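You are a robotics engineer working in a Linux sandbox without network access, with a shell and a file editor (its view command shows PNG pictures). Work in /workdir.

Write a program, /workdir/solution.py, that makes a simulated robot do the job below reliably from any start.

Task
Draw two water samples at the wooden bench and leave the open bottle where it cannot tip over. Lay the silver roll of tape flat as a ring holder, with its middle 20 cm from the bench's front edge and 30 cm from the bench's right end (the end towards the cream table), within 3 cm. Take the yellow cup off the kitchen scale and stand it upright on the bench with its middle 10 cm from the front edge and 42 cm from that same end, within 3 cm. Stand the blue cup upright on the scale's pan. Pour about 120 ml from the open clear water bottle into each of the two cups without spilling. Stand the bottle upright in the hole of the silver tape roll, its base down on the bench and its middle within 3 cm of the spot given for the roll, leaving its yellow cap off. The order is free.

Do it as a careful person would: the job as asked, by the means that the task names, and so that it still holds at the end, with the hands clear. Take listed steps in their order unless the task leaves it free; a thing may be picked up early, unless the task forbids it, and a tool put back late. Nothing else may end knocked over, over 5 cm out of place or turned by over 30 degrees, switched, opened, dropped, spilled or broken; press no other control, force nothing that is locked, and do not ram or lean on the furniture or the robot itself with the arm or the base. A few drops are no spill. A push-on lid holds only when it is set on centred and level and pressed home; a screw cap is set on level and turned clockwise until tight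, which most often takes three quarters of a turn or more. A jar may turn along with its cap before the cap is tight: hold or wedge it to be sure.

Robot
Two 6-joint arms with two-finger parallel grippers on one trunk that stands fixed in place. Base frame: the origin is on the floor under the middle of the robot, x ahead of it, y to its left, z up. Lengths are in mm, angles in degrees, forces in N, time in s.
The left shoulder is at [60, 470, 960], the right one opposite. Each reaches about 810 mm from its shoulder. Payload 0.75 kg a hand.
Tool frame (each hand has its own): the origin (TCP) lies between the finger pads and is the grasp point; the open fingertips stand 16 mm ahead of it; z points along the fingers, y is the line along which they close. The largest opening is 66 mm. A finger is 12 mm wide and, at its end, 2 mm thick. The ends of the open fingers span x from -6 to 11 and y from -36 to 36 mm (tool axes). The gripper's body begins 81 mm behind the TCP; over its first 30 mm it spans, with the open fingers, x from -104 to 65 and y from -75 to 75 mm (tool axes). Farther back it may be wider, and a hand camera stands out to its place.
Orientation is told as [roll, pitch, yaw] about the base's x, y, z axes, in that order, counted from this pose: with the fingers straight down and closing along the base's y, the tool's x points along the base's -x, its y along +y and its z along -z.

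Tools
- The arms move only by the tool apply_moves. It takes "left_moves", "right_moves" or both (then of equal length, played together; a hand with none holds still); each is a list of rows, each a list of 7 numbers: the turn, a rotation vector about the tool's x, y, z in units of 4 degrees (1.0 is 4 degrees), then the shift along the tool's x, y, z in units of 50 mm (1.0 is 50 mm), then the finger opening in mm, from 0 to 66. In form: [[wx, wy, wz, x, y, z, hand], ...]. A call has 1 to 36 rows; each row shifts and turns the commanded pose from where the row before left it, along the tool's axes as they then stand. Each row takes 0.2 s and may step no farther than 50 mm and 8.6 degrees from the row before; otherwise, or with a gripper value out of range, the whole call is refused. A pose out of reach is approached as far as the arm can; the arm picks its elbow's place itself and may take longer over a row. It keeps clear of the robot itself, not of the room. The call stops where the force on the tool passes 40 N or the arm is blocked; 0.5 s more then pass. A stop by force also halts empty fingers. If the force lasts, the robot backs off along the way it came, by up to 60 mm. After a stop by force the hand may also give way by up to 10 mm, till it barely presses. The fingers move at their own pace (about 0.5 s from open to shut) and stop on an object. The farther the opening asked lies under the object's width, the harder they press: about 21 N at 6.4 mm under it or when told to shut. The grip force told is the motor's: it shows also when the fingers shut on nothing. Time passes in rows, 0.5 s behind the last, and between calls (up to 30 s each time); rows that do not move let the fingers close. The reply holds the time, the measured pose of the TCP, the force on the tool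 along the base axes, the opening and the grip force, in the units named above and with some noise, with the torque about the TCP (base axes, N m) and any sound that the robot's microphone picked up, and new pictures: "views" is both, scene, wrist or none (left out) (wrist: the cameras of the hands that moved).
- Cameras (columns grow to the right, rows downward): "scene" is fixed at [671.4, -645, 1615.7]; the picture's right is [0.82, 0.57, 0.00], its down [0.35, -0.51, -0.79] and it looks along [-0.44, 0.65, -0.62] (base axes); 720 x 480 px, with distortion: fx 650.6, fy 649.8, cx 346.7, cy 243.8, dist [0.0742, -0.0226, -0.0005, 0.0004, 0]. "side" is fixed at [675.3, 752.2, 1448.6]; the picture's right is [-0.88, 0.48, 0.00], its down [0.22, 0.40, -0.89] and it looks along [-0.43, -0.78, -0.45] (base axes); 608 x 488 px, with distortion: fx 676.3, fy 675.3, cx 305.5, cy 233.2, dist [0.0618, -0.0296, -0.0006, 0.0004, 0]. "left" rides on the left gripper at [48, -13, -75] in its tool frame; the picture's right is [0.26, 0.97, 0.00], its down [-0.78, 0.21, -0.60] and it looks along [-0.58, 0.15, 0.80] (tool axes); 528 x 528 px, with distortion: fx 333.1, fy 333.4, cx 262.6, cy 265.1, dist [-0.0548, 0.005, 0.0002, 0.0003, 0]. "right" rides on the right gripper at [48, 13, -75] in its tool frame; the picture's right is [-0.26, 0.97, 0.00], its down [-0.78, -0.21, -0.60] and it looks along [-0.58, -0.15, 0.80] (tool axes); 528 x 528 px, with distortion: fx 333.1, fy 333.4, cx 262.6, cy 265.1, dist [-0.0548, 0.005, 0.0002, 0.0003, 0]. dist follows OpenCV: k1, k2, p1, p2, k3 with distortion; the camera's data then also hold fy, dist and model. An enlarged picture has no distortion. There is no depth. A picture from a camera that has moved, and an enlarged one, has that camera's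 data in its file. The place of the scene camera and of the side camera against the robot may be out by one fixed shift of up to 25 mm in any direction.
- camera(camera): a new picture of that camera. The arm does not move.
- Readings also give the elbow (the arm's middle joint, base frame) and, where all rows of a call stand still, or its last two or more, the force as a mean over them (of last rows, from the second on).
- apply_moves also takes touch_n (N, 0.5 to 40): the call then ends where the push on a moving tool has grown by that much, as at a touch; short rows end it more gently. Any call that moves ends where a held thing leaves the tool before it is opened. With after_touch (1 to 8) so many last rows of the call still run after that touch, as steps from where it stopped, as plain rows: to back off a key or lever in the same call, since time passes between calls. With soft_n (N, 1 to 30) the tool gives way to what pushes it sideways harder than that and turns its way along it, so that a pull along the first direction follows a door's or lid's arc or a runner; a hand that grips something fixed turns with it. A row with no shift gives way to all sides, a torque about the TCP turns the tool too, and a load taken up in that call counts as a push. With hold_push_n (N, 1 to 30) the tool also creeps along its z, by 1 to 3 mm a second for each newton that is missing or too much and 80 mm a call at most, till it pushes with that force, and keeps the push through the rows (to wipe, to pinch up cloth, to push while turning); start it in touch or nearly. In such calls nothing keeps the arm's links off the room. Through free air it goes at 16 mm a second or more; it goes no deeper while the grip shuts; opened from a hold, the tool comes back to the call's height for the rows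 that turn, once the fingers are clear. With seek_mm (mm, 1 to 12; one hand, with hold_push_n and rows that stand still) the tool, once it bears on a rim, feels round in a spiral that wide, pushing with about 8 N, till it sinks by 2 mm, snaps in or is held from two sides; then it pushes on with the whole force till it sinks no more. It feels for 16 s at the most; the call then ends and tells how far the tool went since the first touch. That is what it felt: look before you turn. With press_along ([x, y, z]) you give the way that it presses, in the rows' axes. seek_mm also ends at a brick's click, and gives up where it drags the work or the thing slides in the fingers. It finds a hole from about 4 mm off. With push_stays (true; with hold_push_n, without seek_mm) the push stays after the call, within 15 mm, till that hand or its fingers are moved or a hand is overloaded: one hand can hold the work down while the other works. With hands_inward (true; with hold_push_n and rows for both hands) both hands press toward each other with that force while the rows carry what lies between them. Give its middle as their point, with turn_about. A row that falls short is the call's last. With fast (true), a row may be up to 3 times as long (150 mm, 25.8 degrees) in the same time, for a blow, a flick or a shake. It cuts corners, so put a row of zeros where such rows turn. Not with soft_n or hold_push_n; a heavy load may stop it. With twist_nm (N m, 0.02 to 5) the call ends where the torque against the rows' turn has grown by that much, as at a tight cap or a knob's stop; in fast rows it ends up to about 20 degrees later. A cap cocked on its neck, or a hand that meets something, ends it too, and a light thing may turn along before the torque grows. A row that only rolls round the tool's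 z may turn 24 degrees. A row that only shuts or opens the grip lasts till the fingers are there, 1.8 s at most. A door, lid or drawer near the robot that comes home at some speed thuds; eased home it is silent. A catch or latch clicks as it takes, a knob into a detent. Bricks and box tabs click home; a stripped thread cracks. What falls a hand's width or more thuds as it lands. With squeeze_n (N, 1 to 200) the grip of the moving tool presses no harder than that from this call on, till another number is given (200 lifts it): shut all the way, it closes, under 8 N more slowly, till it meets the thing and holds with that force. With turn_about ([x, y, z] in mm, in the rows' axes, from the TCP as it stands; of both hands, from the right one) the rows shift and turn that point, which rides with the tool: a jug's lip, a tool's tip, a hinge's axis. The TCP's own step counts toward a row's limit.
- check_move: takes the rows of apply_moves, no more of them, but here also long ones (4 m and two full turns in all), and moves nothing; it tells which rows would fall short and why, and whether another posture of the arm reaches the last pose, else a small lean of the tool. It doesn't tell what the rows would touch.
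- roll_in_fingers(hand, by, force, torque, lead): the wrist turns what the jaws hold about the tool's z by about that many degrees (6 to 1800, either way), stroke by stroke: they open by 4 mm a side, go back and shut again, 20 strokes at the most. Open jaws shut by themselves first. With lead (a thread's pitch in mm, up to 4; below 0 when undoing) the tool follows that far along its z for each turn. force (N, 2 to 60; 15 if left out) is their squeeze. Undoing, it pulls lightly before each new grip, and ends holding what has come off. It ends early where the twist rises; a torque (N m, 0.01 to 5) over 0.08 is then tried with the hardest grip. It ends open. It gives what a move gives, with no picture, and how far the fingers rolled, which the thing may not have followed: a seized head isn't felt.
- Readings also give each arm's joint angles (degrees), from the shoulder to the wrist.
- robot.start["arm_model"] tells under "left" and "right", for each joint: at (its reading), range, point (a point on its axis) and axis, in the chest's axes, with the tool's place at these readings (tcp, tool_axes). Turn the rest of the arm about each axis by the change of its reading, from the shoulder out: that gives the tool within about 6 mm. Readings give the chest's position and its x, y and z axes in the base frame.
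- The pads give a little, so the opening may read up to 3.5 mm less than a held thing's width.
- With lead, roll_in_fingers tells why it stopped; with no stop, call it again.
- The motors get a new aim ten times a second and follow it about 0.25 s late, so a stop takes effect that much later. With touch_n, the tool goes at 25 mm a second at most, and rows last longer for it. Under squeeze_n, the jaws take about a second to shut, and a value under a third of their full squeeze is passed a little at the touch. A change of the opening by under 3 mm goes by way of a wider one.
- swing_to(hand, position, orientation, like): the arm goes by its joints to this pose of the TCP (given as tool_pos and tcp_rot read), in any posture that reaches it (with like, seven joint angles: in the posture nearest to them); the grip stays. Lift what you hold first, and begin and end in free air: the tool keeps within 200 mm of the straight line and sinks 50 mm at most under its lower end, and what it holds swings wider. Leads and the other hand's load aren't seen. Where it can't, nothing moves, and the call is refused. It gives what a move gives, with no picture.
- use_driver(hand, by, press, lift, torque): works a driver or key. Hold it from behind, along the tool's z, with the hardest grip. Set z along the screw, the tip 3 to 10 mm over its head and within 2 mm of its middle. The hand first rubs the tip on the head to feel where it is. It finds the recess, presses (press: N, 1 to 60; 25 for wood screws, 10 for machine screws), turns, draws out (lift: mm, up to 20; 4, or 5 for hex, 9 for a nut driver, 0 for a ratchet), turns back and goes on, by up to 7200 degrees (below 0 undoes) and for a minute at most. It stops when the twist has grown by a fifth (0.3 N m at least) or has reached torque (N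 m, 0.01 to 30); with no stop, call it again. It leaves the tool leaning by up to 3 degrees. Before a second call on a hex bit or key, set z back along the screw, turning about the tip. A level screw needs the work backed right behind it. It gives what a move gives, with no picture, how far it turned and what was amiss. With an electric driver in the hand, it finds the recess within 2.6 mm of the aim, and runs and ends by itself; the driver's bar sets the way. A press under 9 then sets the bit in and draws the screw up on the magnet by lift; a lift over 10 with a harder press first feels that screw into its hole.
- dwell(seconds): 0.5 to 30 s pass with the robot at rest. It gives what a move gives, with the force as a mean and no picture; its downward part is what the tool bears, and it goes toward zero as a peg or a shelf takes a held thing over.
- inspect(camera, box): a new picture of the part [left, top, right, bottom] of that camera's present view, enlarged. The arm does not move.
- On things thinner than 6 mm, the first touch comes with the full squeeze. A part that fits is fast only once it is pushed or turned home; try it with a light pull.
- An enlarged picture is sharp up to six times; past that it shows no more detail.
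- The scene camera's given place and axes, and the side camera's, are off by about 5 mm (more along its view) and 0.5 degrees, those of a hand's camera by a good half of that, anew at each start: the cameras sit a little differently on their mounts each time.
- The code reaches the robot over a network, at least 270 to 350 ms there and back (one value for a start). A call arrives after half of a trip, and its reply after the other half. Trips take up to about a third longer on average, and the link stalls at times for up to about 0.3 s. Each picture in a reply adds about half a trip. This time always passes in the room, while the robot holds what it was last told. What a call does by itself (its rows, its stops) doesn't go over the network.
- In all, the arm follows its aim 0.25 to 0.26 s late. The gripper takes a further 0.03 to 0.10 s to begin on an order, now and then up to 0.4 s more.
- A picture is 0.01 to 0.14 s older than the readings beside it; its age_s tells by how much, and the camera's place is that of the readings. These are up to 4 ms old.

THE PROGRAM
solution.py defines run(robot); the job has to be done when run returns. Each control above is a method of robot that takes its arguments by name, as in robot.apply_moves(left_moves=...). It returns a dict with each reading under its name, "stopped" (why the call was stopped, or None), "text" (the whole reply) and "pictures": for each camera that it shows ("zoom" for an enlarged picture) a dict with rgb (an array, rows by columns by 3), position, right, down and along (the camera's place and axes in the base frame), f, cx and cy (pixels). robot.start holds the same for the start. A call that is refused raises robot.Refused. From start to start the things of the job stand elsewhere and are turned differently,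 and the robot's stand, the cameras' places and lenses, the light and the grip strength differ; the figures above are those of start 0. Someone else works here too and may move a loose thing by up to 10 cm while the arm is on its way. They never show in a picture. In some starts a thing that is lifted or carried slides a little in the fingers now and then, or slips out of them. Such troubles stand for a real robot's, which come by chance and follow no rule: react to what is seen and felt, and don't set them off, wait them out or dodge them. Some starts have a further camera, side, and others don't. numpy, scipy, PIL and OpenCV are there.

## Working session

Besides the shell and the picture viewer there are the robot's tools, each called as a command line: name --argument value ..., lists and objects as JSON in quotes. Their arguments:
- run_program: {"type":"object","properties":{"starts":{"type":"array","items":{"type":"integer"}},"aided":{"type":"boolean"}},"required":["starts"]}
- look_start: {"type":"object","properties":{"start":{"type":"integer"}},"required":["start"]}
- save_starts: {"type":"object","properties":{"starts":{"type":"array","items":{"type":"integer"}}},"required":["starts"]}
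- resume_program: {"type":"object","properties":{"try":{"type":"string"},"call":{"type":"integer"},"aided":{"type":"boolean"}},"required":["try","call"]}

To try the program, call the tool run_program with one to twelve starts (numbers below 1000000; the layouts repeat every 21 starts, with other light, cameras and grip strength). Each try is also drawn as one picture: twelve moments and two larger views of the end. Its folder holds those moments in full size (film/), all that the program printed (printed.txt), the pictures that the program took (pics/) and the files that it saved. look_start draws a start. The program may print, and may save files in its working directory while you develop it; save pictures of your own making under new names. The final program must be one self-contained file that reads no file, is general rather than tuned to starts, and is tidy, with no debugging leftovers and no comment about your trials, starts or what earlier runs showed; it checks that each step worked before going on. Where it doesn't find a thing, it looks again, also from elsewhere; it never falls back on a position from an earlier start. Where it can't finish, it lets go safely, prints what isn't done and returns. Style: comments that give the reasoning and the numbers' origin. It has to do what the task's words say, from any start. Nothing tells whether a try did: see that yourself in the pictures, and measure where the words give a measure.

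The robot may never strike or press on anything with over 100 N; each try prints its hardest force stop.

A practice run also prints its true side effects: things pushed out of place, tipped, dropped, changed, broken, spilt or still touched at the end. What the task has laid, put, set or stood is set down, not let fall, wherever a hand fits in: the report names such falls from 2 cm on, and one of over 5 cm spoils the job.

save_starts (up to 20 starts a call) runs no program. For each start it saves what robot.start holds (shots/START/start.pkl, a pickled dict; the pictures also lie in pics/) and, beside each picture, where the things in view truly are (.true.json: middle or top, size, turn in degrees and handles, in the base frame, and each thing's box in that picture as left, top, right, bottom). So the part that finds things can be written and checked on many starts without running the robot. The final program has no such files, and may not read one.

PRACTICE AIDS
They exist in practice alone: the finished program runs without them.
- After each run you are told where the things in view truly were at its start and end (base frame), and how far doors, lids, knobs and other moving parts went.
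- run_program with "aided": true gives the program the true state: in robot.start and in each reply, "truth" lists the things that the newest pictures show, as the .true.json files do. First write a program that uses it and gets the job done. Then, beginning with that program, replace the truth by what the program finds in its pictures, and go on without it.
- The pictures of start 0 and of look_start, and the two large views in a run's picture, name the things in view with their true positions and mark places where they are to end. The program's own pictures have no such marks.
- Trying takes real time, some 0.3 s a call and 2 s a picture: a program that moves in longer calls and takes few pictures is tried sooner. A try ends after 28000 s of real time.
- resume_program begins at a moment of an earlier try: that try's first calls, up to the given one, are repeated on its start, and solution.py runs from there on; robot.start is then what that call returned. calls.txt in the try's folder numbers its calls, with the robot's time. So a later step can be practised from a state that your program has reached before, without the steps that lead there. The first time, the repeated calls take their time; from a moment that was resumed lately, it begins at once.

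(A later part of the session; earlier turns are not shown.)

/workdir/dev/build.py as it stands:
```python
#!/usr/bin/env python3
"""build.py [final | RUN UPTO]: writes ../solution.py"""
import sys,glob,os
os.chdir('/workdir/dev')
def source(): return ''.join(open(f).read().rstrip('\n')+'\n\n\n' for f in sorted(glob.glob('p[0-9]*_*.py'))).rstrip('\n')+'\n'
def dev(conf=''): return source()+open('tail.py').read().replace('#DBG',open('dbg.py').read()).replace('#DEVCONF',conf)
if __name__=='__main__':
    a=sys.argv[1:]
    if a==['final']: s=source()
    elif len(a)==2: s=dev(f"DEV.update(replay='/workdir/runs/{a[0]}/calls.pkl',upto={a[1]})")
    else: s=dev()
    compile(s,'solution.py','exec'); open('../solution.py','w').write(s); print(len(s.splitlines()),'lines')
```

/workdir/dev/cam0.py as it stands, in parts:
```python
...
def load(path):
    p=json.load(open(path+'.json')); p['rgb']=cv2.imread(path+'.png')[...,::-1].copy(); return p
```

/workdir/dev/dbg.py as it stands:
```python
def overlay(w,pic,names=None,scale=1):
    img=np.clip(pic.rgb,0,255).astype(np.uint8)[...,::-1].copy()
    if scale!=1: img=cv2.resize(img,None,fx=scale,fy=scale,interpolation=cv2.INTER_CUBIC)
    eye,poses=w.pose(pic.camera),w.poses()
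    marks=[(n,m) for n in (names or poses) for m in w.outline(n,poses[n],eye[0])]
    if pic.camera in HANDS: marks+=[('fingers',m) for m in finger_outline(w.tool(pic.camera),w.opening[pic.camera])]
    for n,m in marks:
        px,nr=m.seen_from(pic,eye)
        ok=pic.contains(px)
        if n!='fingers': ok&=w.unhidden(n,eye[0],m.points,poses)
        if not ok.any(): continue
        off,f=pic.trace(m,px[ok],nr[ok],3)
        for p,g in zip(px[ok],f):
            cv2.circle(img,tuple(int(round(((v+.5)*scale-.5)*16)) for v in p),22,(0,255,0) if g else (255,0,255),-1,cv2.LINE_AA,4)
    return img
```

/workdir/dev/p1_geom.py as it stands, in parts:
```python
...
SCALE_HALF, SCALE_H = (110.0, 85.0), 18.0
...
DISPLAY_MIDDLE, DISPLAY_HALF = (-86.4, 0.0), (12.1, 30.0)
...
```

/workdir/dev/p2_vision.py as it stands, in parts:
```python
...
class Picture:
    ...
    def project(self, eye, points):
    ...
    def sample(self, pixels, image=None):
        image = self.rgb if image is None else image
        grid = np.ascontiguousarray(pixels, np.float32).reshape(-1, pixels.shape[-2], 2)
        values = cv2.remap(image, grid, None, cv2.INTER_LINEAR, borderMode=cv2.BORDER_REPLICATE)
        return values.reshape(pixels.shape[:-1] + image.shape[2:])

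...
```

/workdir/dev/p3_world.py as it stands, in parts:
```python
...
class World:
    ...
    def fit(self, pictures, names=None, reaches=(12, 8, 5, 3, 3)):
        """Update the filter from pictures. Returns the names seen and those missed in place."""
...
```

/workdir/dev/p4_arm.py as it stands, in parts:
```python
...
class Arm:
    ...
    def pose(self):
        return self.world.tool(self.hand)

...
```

```bash
cd /workdir/dev; cat > t_ocr.py <<'E'
import build,pickle
s=build.dev("DEV.update(replay='/workdir/runs/009_start0/calls.pkl',upto=10**6,draw=False)")
g={}; exec(compile(s,'src','exec'),g); globals().update(g)
crops=[]
def grab(e,pic,camera,point,radius):
    if camera!='left': return
    w=e.world; st=(w.state.copy(),w.cov.copy()); r=w.fit([pic],['scale'])
    x,y=np.meshgrid(np.linspace(12,-12,96),np.linspace(30,-30,240),indexing='ij')
    p,R=w.pose('scale'); pts=p+np.stack([x+DISPLAY_MIDDLE[0],y,0*x+SCALE_H],-1)@R.T
    crops.append(pic.sample(pic.project(w.pose('left'),pts))); w.state,w.cov=st
g['spy'](Eyes,'zoom',grab)
import os; os.makedirs('rp/x',exist_ok=True); g['run'](None,'rp/x')
pickle.dump(crops,open('crops.pkl','wb')); print(len(crops))
im=np.vstack([np.hstack(crops[i:i+6]) for i in range(6,30,6)]); cv2.imwrite('m.png',im[...,::-1].clip(0,255).astype(np.uint8))
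E
python3 t_ocr.py
```

```text
30
```

View /workdir/dev/m.png

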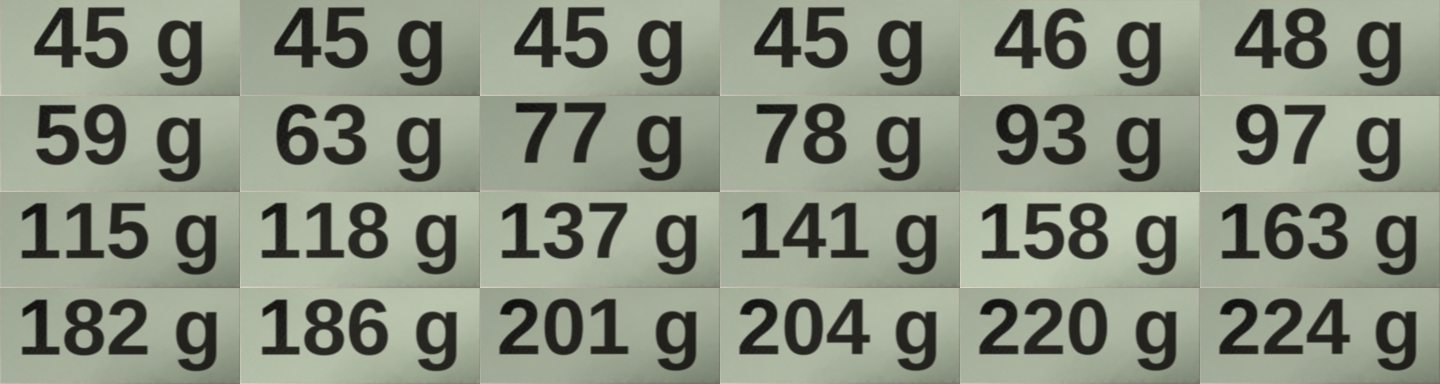

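```bash
cd /workdir/dev; cat > t_ocr2.py <<'E'
import pickle,numpy as np,cv2
crops=pickle.load(open('crops.pkl','rb'))
vals=[45]*10+[46,48,59,63,77,78,93,97,115,118,137,141,158,163,182,186,201,204,220,224]
def strip(rgb):
    grey=rgb.mean(-1); paper=cv2.morphologyEx(grey,cv2.MORPH_CLOSE,np.ones((25,25)))
    ink=1-grey/paper; ink/=np.percentile(ink,92)
    n,_,st,_=cv2.connectedComponentsWithStats((ink>.5).astype(np.uint8))
    b=sorted([s for s in st[1:] if s[3]>40],key=lambda s:s[0])[:-1]
    x0=b[0][0]; x1=b[-1][0]+b[-1][2]; y0=min(s[1] for s in b); y1=max(s[1]+s[3] for s in b)
    return ink,b,x0,x1,y0,y1
G={d:[] for d in range(10)}
for c,v in zip(crops,vals):
    ink,b,x0,x1,y0,y1=strip(c); h=y1-y0
    if v in(45,115,141,224,77): print(v,len(b),h,(x1-x0)/h,[(s[2]) for s in b])
    for d,s in zip(str(v),b):
        cx=s[0]+s[2]/2; cell=cv2.getRectSubPix(np.float32(ink),(int(.8*h),int(h)),(cx-.5,(y0+y1)/2-.5))
        G[int(d)].append(cv2.resize(cell,(8,10),interpolation=cv2.INTER_AREA))
T=[np.mean(G[d],0) for d in range(10)]
for r in range(10): print(' '.join(''.join('.+#'[int(np.clip(round(v*2),0,2))] for v in t[r]) for t in T))
E
python3 t_ocr2.py
```

```text
45 2 61 1.5245901639344261 [np.int32(47), np.int32(43)]
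45 2 61 1.5245901639344261 [np.int32(47), np.int32(43)]
45 2 61 1.5245901639344261 [np.int32(47), np.int32(43)]
45 2 61 1.5245901639344261 [np.int32(47), np.int32(43)]
45 2 61 1.5245901639344261 [np.int32(47), np.int32(43)]
45 2 61 1.5245901639344261 [np.int32(47), np.int32(43)]
45 2 61 1.540983606557377 [np.int32(47), np.int32(43)]
45 2 61 1.540983606557377 [np.int32(47), np.int32(43)]
45 2 61 1.540983606557377 [np.int32(47), np.int32(43)]
45 2 61 1.540983606557377 [np.int32(47), np.int32(43)]
77 2 60 1.5 [np.int32(41), np.int32(41)]
115 3 56 2.25 [np.int32(37), np.int32(37), np.int32(39)]
141 3 55 2.290909090909091 [np.int32(37), np.int32(43), np.int32(37)]
224 3 55 2.381818181818182 [np.int32(39), np.int32(39), np.int32(43)]
..###+.. ..+##... ..####+. ..####+. ....##+. .######. ..+###.. +######+ .+####+. ..###+..
.##++##. .####... .##++##. .##++##. ...+##+. .##++++. .+##+##. +++++##+ .##++##. .##++##.
.#+..##. +#.##... +#+..+#+ +++..+#+ ..+#+#+. .##..... .##..++. .....##. +#+..+#+ +#+..##.
+#+..+#+ ...##... .....##+ .....##. ..#++#+. .#++++.. +#+.+... ....+#.. .##..##. +#+..+#+
+#+..+#+ ...##... ....+#+. ...###+. .+#.+#+. +######. +#####+. ...+#+.. .+####+. +##..##+
+#+..+#+ ...##... ...###.. ...+##+. +#+.+#+. .++..##+ +##..##+ ...##... .##++##. .######+
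+#+..+#+ ...##... ..##+... .....+#+ ##+++##+ .....+#+ +#+..+#+ ..+#+... +#+..+#+ ..++++#+
.##..##. ...##... .##+.... +#+..+#+ #######+ +++..+#+ .##..+#+ ..+#+... +#+..+#+ .++..##.
.+#++#+. .++##++. +##+++++ .##++##+ ....+#+. .##++##. .+#++##. ..##.... +##++##+ .##++#+.
..+##+.. +######+ +######+ .+####+. ....+#+. .+###+.. ..+###+. ..##.... .+####+. ..###+..
```

```bash
cd /workdir; ls; ls dev runs; wc -l dev/p*.py; cat dev/p1_geom.py dev/p2_vision.py
```

```text
dev
pics
runs
shots
solution.py
start0
dev:
a.txt
b.txt
build.py
cal1.pkl
cal1.py
cal2.py
cal3.pkl
cal3.py
cal4.py
cam0.py
crops.pkl
dbg.py
ed.py
fing.py
lib0.py
m.png
mont.py
o_00.png
o_01.png
o_02.png
o_03.png
o_04.png
o_05.png
o_06.png
o_07.png
o_08.png
o_09.png
o_10.png
o_11.png
o_12.png
o_13.png
o_14.png
o_15.png
o_16.png
o_17.png
o_18.png
o_19.png
o_20.png
o_21.png
o_22.png
o_23.png
o_24.png
o_pre2_00.png
o_pre2_01.png
o_pre2_02.png
o_pre2_03.png
o_pre2_04.png
o_pre2_05.png
o_pre2_06.png
o_pre2_07.png
o_pre2_08.png
o_pre2_09.png
o_pre2_10.png
o_pre2_11.png
o_pre2_12.png
o_pre2_13.png
o_pre2_14.png
o_pre2_15.png
o_pre2_16.png
o_pre2_17.png
o_pre2_18.png
o_pre2_19.png
o_pre2_20.png
o_pre2_21.png
o_pre2_22.png
o_pre2_23.png
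o_pre2_24.png
o_pre5_00.png
o_pre5_01.png
o_pre5_02.png
o_pre5_03.png
o_pre5_04.png
o_pre5_05.png
o_pre5_06.png
o_pre5_07.png
o_pre5_08.png
o_pre5_09.png
o_pre5_10.png
o_pre5_11.png
o_pre5_12.png
o_pre5_13.png
o_pre5_14.png
o_pre5_15.png
o_pre5_16.png
o_pre5_17.png
o_pre5_18.png
o_pre5_19.png
o_pre5_20.png
o_pre5_21.png
o_pre5_22.png
o_pre5_23.png
o_pre5_24.png
o_r2_18.png
o_r2_19.png
o_r2_20.png
o_r4_18.png
o_r4_19.png
o_r4_20.png
o_r5_18.png
o_r5_19.png
o_r5_20.png
o_scene.png
o_side.png
o_x0.png
o_x1.png
o_x2.png
o_x3.png
o_x4.png
o_x5.png
o_x6.png
o_x7.png
o_x8.png
p1_geom.py
p2_vision.py
p3_world.py
p4_arm.py
p5_eyes.py
p6_job.py
probe_cal.py
replay.py
rp
scene_a.png
scene_b.png
t_fit.py
t_init.py
t_lag.py
t_lag2.py
t_ocr.py
t_ocr2.py
t_x.py
tab.py
tail.py
v1.py
w19_2.pkl
w19_5.pkl

runs:
003_start0
004_start2
004_start4
004_start5
005_start2
005_start4
005_start5
006_start2
007_start0
008_start0
009_start0
  196 dev/p1_geom.py
  247 dev/p2_vision.py
  369 dev/p3_world.py
  197 dev/p4_arm.py
   72 dev/p5_eyes.py
  323 dev/p6_job.py
   67 dev/probe_cal.py
 1471 total
"""Draw two water samples and stand the open bottle in the tape roll.

The right hand moves the tape roll and handles the bottle; the left hand moves the cups and
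watches the pouring. Each cup is filled while it stands on the kitchen scale, so that the
display tells how much went in. All places come from outlines fitted to the pictures; the same
fit calibrates the cameras and the arms' joints as the work goes on.

Units: mm, degrees, grams, seconds. A pose is a pair (position, matrix of axes as columns).
"""
import copy
import itertools
import math

import cv2
import numpy as np
from scipy.spatial.transform import Rotation

# ---------------------------------------------------------------------------------------------
# The job, from the task's words. Spots are (from the front edge, from the right end).
# ---------------------------------------------------------------------------------------------
TAPE_SPOT = (200.0, 300.0)
YELLOW_SPOT = (100.0, 420.0)
SAMPLE = 120.0

# ---------------------------------------------------------------------------------------------
# Sizes of the things, measured in pictures. Heights count from a thing's own foot.
# ---------------------------------------------------------------------------------------------
BENCH_Z = 900.0
CUP_FOOT_R, CUP_RIM_R, CUP_H = 28.4, 36.2, 99.5
CUP_TAPER = math.degrees(math.atan2(CUP_RIM_R - CUP_FOOT_R, CUP_H))
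TAPE_R, TAPE_HOLE_R, TAPE_H = 57.4, 38.0, 48.3
TAPE_CORE_R = 40.7                      # where the silver meets the brown cardboard core
BOTTLE_R, BOTTLE_H = 32.3, 213.0
LABEL_FOOT, LABEL_TOP = 62.9, 111.6     # the label's green band and its thin green line
RING_R, RING_H = 14.0, 199.0            # the yellow ring that the cap left on the neck
LIP_R = 11.0
SCALE_HALF, SCALE_H = (110.0, 85.0), 18.0
PAN_MIDDLE = (18.0, 0.0)                # these three in the scale's axes, from its middle
DISPLAY_MIDDLE, DISPLAY_HALF = (-86.4, 0.0), (12.1, 30.0)
TARE_MIDDLE, TARE_R = (-86.4, -55.0), 9.3

# What each thing fills, as stacked cylinders (radius, bottom, top).
SOLIDS = {
    "tape": [(TAPE_R, 0, TAPE_H)],
    "yellow": [(32.5, 0, 50), (CUP_RIM_R, 50, CUP_H)],
    "blue": [(32.5, 0, 50), (CUP_RIM_R, 50, CUP_H)],
    "bottle": [(BOTTLE_R, 0, 152), (27, 152, 168), (22, 168, 182), (17, 182, BOTTLE_H)],
}
LOOSE = tuple(SOLIDS)

# Balls (x, y, z, radius in the tool's axes) that cover the gripper as described and as seen in
# the fixed cameras. A finger's y counts from its pad, the hand camera's toward its own side.
OPEN = 66.0
FINGER_BALLS = np.array([(3, 1, 13, 5), (2, 5, 0, 9), (0, 10, -20, 15), (-3, 15, -42, 20),
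                         (-3, 17, -62, 22.0)])
BODY_BALLS = np.array([(0, -52, -88, 28), (0, 0, -88, 30), (0, 52, -88, 28), (-48, 0, -110, 30),
                       (-78, 0, -110, 30), (0, 0, -125, 38), (0, 0, -165, 38.0)])
HAND_CAMERA_R, LINK_R = 20.0, 38.0

# ---------------------------------------------------------------------------------------------
# Geometry
# ---------------------------------------------------------------------------------------------
UP = np.array([0.0, 0.0, 1.0])
FINGERS_DOWN = np.diag([-1.0, 1.0, -1.0])   # the tool's axes at roll = pitch = yaw = 0


class Trouble(Exception):
    """A step did not work, and trying it again did not help."""


def norm(v):
    return np.linalg.norm(v, axis=-1)


def unit(v):
    return v / np.maximum(norm(v), 1e-9)[..., None]


def ramp(x, low, high):
    """0 at low, 1 at high, linear between."""
    return np.clip((x - low) / (high - low), 0, 1)


def wrap(angle):
    return (angle + 180) % 360 - 180


def turn(vector):
    """The rotation matrix of a rotation vector in degrees."""
    return cv2.Rodrigues(np.radians(np.asarray(vector, float)))[0]


def turn_between(before, after):
    """The rotation vector, in base axes, that takes one set of axes to another."""
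    return Rotation.from_matrix(after @ before.T).as_rotvec(degrees=True)


def about_y(angle):
    c, s = math.cos(math.radians(angle)), math.sin(math.radians(angle))
    return np.array([[c, 0, s], [0, 1, 0], [-s, 0, c]])


def about_z(angle):
    c, s = math.cos(math.radians(angle)), math.sin(math.radians(angle))
    return np.array([[c, -s, 0], [s, c, 0], [0, 0, 1]])


def heading(v):
    return math.degrees(math.atan2(v[1], v[0]))


def level(angle):
    """The horizontal unit vector of a heading."""
    return about_z(angle)[:, 0]


def lean(axes):
    """How far a thing's axis is from upright."""
    return math.degrees(math.acos(np.clip(axes[2, 2], -1, 1)))


def aim(yaw, down, roll=0.0):
    """Tool axes with the fingers pointing along yaw, so many degrees below the horizon."""
    return about_z(yaw) @ about_y(90 + down) @ about_z(roll)


def compose(a, b):
    return a[0] + a[1] @ b[0], a[1] @ b[1]


def invert(a):
    return -a[1].T @ a[0], a[1].T


def nudge(pose, twist):
    """A pose shifted by twist[:3] and turned about its own origin by twist[3:]."""
    return pose[0] + twist[:3], turn(twist[3:]) @ pose[1]


def shifted(pose, by):
    return pose[0] + by, pose[1]


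def between(a, b, share):
    return a[0] + (b[0] - a[0]) * share, turn(turn_between(a[1], b[1]) * share) @ a[1]


class Linkage:
    """One arm's kinematics: waist, shoulder, elbow and a three-joint wrist."""

    JOINTS = [0, 1, 3, 4, 5, 6]     # the readings list seven angles; the third never moves

    def __init__(self, start, hand):
        model = start["arm_model"][hand]
        point, at = np.array(model["point"]), np.array(model["at"])
        upper = point[3] - point[1]
        self.shoulder = point[1] + np.array(start["chest position"])
        self.upper, self.fore = norm(upper), norm(point[5] - point[3])
        self.hand = norm(np.array(model["tcp"]) - point[5])
        self.crank = math.degrees(math.atan2(upper[0], upper[2])) - at[1]
        mirror = math.copysign(1, model["axis"][0][2])
        self.sign = np.array([mirror, 1, 1, mirror, 1, mirror])
        self.limits = np.array(model["range"])[self.JOINTS]

    def forward(self, joints):
        """The tool's pose, and a point and the axis of each joint."""
        q = joints * self.sign
        waist = about_z(q[0])
        elbow = self.shoulder + waist @ about_y(q[1] + self.crank)[:, 2] * self.upper
        fore = waist @ about_y(q[1] + q[2]) @ about_z(q[3])
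        wrist = elbow + fore[:, 2] * self.fore
        tool = fore @ about_y(q[4]) @ about_z(q[5])
        points = np.array([self.shoulder, self.shoulder, elbow, wrist, wrist, wrist])
        axes = np.array([UP, waist[:, 1], waist[:, 1], fore[:, 2], fore[:, 1], tool[:, 2]])
        return (wrist + tool[:, 2] * self.hand, tool), points, axes * self.sign[:, None]

    def inverse(self, pose, near):
        """Joint angles for a pose, elbow up and forearm rolled near this; None if out of reach."""
        wrist = pose[0] - pose[1][:, 2] * self.hand - self.shoulder
        a, b, c = self.upper, self.fore, norm(wrist)
        if not 0.3 * a < c < a + b:
            return None
        waist = heading(wrist)
        rise = math.degrees(math.atan2(math.hypot(wrist[0], wrist[1]), wrist[2])
                            - math.acos((a * a + c * c - b * b) / (2 * a * c)))
        bend = 180 - math.degrees(math.acos((a * a + b * b - c * c) / (2 * a * b)))
        rest = (about_z(waist) @ about_y(rise + bend)).T @ pose[1]
        roll = heading(rest[:, 2])
        if abs(wrap(roll - near * self.sign[3])) > 90:
            roll = wrap(roll + 180)
        rest = about_z(-roll) @ rest
        pitch = math.degrees(math.atan2(rest[0, 2], rest[2, 2]))
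        spin = math.degrees(math.atan2(rest[1, 0], rest[1, 1]))
        return self.sign * [waist, rise - self.crank, bend + self.crank, roll, pitch, spin]


# ---------------------------------------------------------------------------------------------
# Pictures and outlines
# ---------------------------------------------------------------------------------------------
# Every camera's colours are scaled so that the bench's wood comes out as this; the colour
# limits in likeness() lie between the wood's colour and each thing's after that scaling.
WOOD = np.array([205.0, 175.0, 135.0])

# Edges of one open finger in the tool's axes (the other is its mirror image), fitted to the
# hand cameras' pictures: across the tip, along the inner face and along the outer ridge.
FINGER_EDGES = np.array([[(5.4, 33.0, 16.8), (1.9, 32.9, 16.7)],
                         [(-3.4, 33.5, 10.4), (-21.4, 38.4, -40.2)],
                         [(9.4, 37.0, 12.6), (16.3, 50.8, -21.2)]])


def likeness(colour, rgb):
    """How much pixels look like a named colour, from 0 to 1."""
    r, g, b = rgb[..., 0], rgb[..., 1], rgb[..., 2]

    def over(p, q):
        return (p - q) / (p + q + 12)   # the 12 keeps the grain of dark pixels from counting

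    light = (r + g + b) / 3
    if colour == "blue":
        return ramp(over(b, r), 0.12, 0.30)
    if colour == "yellow":
        return ramp(over(np.minimum(r, g), b), 0.27, 0.47) * ramp(over(r, g), -0.02, 0.03)
    if colour == "ring":                # thin, so its yellow is blurred with what lies behind
        return ramp(over(np.minimum(r, g), b), 0.10, 0.55) * ramp(over(r, g), -0.02, 0.03)
    if colour == "green":
        return ramp(over(g, r), -0.02, 0.20) * ramp(over(g, b), 0.0, 0.08)
    if colour == "display":
        return ramp(over(g, r), 0.0, 0.035) * ramp(over(g, b), 0.02, 0.05) * ramp(light, 70, 100)
    if colour == "silver":
        return ramp(over(r, b), 0.15, 0.09) * ramp(over(r, b), -0.2, -0.1) * ramp(light, 55, 85)
    if colour == "wood":
        return ramp(over(r, b), 0.11, 0.16) * ramp(over(r, g), 0.02, 0.05) * ramp(light, 65, 100)
    return ramp(np.maximum(r, b), 125, 75) * ramp(abs(over(r, b)), 0.3, 0.2)    # black


class Picture:
    """A picture with its lens and colour balance; the camera's pose is the World's business."""

    def __init__(self, camera, data, balance):
        self.camera = camera
        self.focal = np.array([data["f"], data.get("fy", data["f"])])
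        self.centre = np.array([data["cx"], data["cy"]])
        self.dist = np.array(data.get("dist", np.zeros(5)), float)
        self.size = np.array(data["rgb"].shape[1::-1])
        self.rgb = cv2.GaussianBlur(data["rgb"] * np.float32(balance), (0, 0), 0.7)
        self.maps = {}

    def project(self, eye, points):
        local = (points - eye[0]) @ eye[1]
        flat = np.clip(local[..., :2] / np.maximum(local[..., 2:], 1), -3, 3)
        x, y = flat[..., 0], flat[..., 1]
        k1, k2, p1, p2, k3 = self.dist
        r2 = np.minimum(x * x + y * y, 2)   # the lens model folds back far outside the picture
        bulge = 1 + r2 * (k1 + r2 * (k2 + r2 * k3))
        return self.centre + self.focal * np.stack(
            [x * bulge + 2 * p1 * x * y + p2 * (r2 + 2 * x * x),
             y * bulge + p1 * (r2 + 2 * y * y) + 2 * p2 * x * y], -1)

    def contains(self, pixels, margin=4):
        return ((pixels > margin) & (pixels < self.size - 1 - margin)).all(-1)

    def sample(self, pixels, image=None):
        image = self.rgb if image is None else image
        grid = np.ascontiguousarray(pixels, np.float32).reshape(-1, pixels.shape[-2], 2)
        values = cv2.remap(image, grid, None, cv2.INTER_LINEAR, borderMode=cv2.BORDER_REPLICATE)
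        return values.reshape(pixels.shape[:-1] + image.shape[2:])

    def agreement(self, mark, pixels, normals, reach):
        """How well a mark fits at these pixels when it may be up to reach pixels off (0 to 1)."""
        key = mark.colour, round(reach)
        if key not in self.maps:
            self.maps[key] = cv2.GaussianBlur(likeness(mark.colour, self.rgb), (0, 0), key[1] / 2)

        def value(steps):
            return self.sample(pixels + steps * reach * normals, self.maps[key])

        if mark.is_line:
            fit = np.clip(4 * (value(0) - np.maximum(value(1.7), value(-1.7))), -0.3, 1)
        else:
            fit = value(-1) - value(1)
        return fit * self.contains(pixels)

    def trace(self, mark, pixels, normals, reach):
        """Seek a mark along its normals: how many of them out it lies, and where it was found."""
        steps = np.arange(-reach - 5, reach + 5.1, 0.5)
        rows = np.arange(len(pixels))[:, None]
        line = pixels[:, None] + normals[:, None] * steps[:, None]
        across = (normals[:, ::-1] * [1, -1])[:, None]
        profile = sum(self.sample(line + k * across) for k in (-1, 0, 1)) / 3
        peak = norm(np.roll(profile, -1, 1) - np.roll(profile, 1, 1))
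        # Where glare washes the colour out, any edge will do, except for the black robot's.
        black = likeness("black", profile)
        response = (0.45 * ramp(peak, 0, 9) + peak / 1000) * (
            np.maximum(np.roll(black, 5, 1), np.roll(black, -5, 1)) < 0.7)
        if mark.is_line:
            peak = likeness(mark.colour, profile)
            response = 2.5 * (peak - np.maximum(np.roll(peak, 9, 1), np.roll(peak, -9, 1)))
        elif mark.colour:
            like = likeness(mark.colour, profile)
            step = sum(np.roll(like, k, 1) - np.roll(like, -k, 1) for k in (1, 3, 5)) / 3
            response = np.maximum(response * (step > -0.1), step)
        nearness = np.where(abs(steps) <= reach, 1 - 0.4 * (steps / reach) ** 2, 0)
        best = ((response + 0.01) * nearness).argmax(1)[:, None].clip(10, len(steps) - 11)
        found = response[rows, best][:, 0] > 0.4
        # The colour tells which edge it is; the steepest change tells exactly where it lies.
        window = np.arange(-4, 5)
        best += window[(peak[rows, best + window] * (1 - window ** 2 / 50)).argmax(1)][:, None]
        weight = peak[rows, best + window]
        weight = np.maximum(weight - 0.6 * weight.max(1, keepdims=True), 0) + 1e-9
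        offsets = (weight * steps[best + window]).sum(1) / weight.sum(1)
        return offsets, found & self.contains(pixels + normals * offsets[:, None])


class Mark:
    """Points on a stretch of outline, each with a point further along and one on the inside.

    An edge has the colour on its inside only; a line is a thin stripe of the colour.
    slack is how far, in mm, the real outline may be from this simple shape.
    """

    def __init__(self, colour, points, onward, inside, is_line=False, slack=0.3):
        self.colour, self.is_line, self.slack = colour, is_line, slack
        self.points, self.onward, self.inside = points, onward, inside

    def seen_from(self, picture, eye):
        """The points' pixels and their outward normals."""
        pixels = picture.project(eye, self.points)
        normals = unit(picture.project(eye, self.onward) - pixels)[..., ::-1] * [1, -1]
        outward = ((pixels - picture.project(eye, self.inside)) * normals).sum(-1)
        return pixels, normals * np.where(outward < 0, -1, 1)[..., None]


def round_outline(name, pose, eye):
    """The marks of a cup, the roll or the bottle; pose[0] may hold many places at once."""
    foot, axis = pose[0][..., None, :], pose[1][:, 2]
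    height = (eye - foot) @ axis
    away = eye - foot - height[..., None] * axis
    toward = unit(away)
    aside = np.cross(axis, toward)
    spread = np.linspace(-0.92, 0.92, 16)

    def at(angle, r, h):
        """A point of the thing; angle is in radians from the side that faces the camera."""
        angle, r, h = (np.asarray(v, float)[..., None] for v in (angle, r, h))
        return foot + r * (np.cos(angle) * toward + np.sin(angle) * aside) + h * axis

    def arc(colour, angle, r, h, inside, **more):
        return Mark(colour, at(angle, r, h), at(angle + 0.02, r, h), inside, **more)

    def flanks(colour, r0, h0, r1, h1):
        slope = (r1 - r0) / (h1 - h0)
        graze = np.arccos(np.clip((r0 + slope * (height - h0)) / (norm(away) + 1e-6), -1, 1))
        angle = graze * np.repeat([-1, 1], 8)
        h = np.tile(np.linspace(h0 + 3, h1 - 5, 8), 2)
        r = r0 + slope * (h - h0)
        return graze, Mark(colour, at(angle, r, h), at(angle, r + slope, h + 1), at(0, 0, h))

    if name == "bottle":
        graze, sides = flanks(None, BOTTLE_R, LABEL_FOOT, BOTTLE_R, LABEL_TOP)
        near = 0.9 * graze * spread
        return [sides,
                arc("green", near, BOTTLE_R, LABEL_FOOT, at(near, BOTTLE_R, LABEL_TOP)),
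                arc("green", near, BOTTLE_R, LABEL_TOP, foot, is_line=True),
                arc("ring", 1.6 * spread, RING_R, RING_H, foot, is_line=True, slack=0.6)]
    colour, r0, h0, r1, h1 = (("silver", TAPE_R, 0, TAPE_R, TAPE_H) if name == "tape" else
                              (name, CUP_FOOT_R, 1.4, CUP_RIM_R, CUP_H))
    graze, sides = flanks(colour, r0, h0, r1, h1)
    near, far = graze * spread, np.pi + (np.pi - graze) * spread
    middle = at(0, 0, h1 / 2)
    marks = [sides, arc(colour, np.where(height > h0, near, far), r0, h0, middle, slack=0.7),
             arc(colour, np.where(height > h1, far, near), r1, h1, middle)]
    if name == "tape":
        circle = np.linspace(0, 2 * np.pi, 24, endpoint=False)
        marks.append(arc(colour, circle, TAPE_CORE_R, TAPE_H, at(circle, TAPE_R, TAPE_H)))
    return marks


def straight_mark(colour, pose, edges, count, inward, slack=0.3):
    """A mark along straight edges given in a pose's axes; inward leads to each edge's inside."""
    edges = np.asarray(edges, float)
    along = (edges[:, 1] - edges[:, 0])[:, None]
    points = edges[:, :1] + along * np.linspace(0, 1, count)[:, None]
    return Mark(colour, *(pose[0][..., None, :] + p.reshape(-1, 3) @ pose[1].T for p in (
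        points, points + 0.3 * unit(along), points + np.asarray(inward)[:, None])), slack=slack)


def scale_outline(pose):
    def frame(colour, middle, half, corner, count, slack):
        (x, y), (a, b) = middle, half
        edges = [[(x + s * a, y + t * (b - corner), SCALE_H) for t in (-1, 1)] for s in (-1, 1)]
        edges += [[(x + t * (a - corner), y + s * b, SCALE_H) for t in (-1, 1)] for s in (-1, 1)]
        inward = [(3, 0, 0), (-3, 0, 0), (0, 3, 0), (0, -3, 0)]
        return straight_mark(colour, pose, edges, count, inward, slack)

    spokes = np.array([level(a) for a in range(0, 360, 30)])
    rim = np.r_[TARE_MIDDLE, SCALE_H + 1.5] + TARE_R * spokes
    button = straight_mark("black", pose, np.stack([rim, rim + np.cross(UP, spokes)], 1), 1,
                           -3 * spokes, 0.8)
    return [frame("silver", (0, 0), SCALE_HALF, 22, 6, 3.0), button,
            frame("display", DISPLAY_MIDDLE, DISPLAY_HALF, 4, 6, 0.3)]


def bench_outline(pose, eye):
    """The front edge and the right end, from their corner on.

    From beside the bench its wooden side hides where the top ends, so an edge counts only
    for a camera that is above the top.
    """
    local = (eye - pose[0].reshape(-1, 3).min(0)) @ pose[1]
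    edges = [([(0, 20, 0), (0, 760, 0)], (5, 0, 0)), ([(20, 0, 0), (420, 0, 0)], (0, 5, 0))]
    return [straight_mark("wood", pose, [edge], 30, [inward], 2.5)
            for (edge, inward), within in zip(edges, local) if within > 5]


def finger_outline(pose, opening):
    edges = FINGER_EDGES + [0, (opening - 66) / 2, 0]
    inward = np.array([(0, 0, -3), (3, 1, 0), (-3, 0, 0)])
    return [straight_mark("black", pose, edges * flip, 9, inward * flip, 0.1)
            for flip in ([1, 1, 1], [1, -1, 1])]


def behind(eye, points, pose, solid):
    """Which points a thing hides from an eye."""
    start, ray = (eye - pose[0]) @ pose[1], (points - eye) @ pose[1] + 1e-9
    a, b = (ray[..., :2] ** 2).sum(-1), ray[..., :2] @ start[:2]
    hidden = np.zeros(points.shape[:-1], bool)
    for radius, bottom, top in solid:
        square = b * b - a * (start[:2] @ start[:2] - (radius + 1.5) ** 2)
        root = np.sqrt(np.maximum(square, 0))
        ends = (bottom - start[2]) / ray[..., 2], (top - start[2]) / ray[..., 2]
        enter = np.maximum(np.maximum((-b - root) / a, np.minimum(*ends)), 0)
        leave = np.minimum(np.minimum((-b + root) / a, np.maximum(*ends)), 1)
        hidden |= (square > 0) & (enter < leave)
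    return hidden


def behind_balls(eye, points, middles, radii):
    """Which points an arm hides from an eye."""
    rays, offsets = points - eye, middles - eye
    share = np.clip(rays @ offsets.T / (rays ** 2).sum(1)[:, None], 0, 1)
    return (norm(share[..., None] * rays[:, None] - offsets) < radii).any(1)
```

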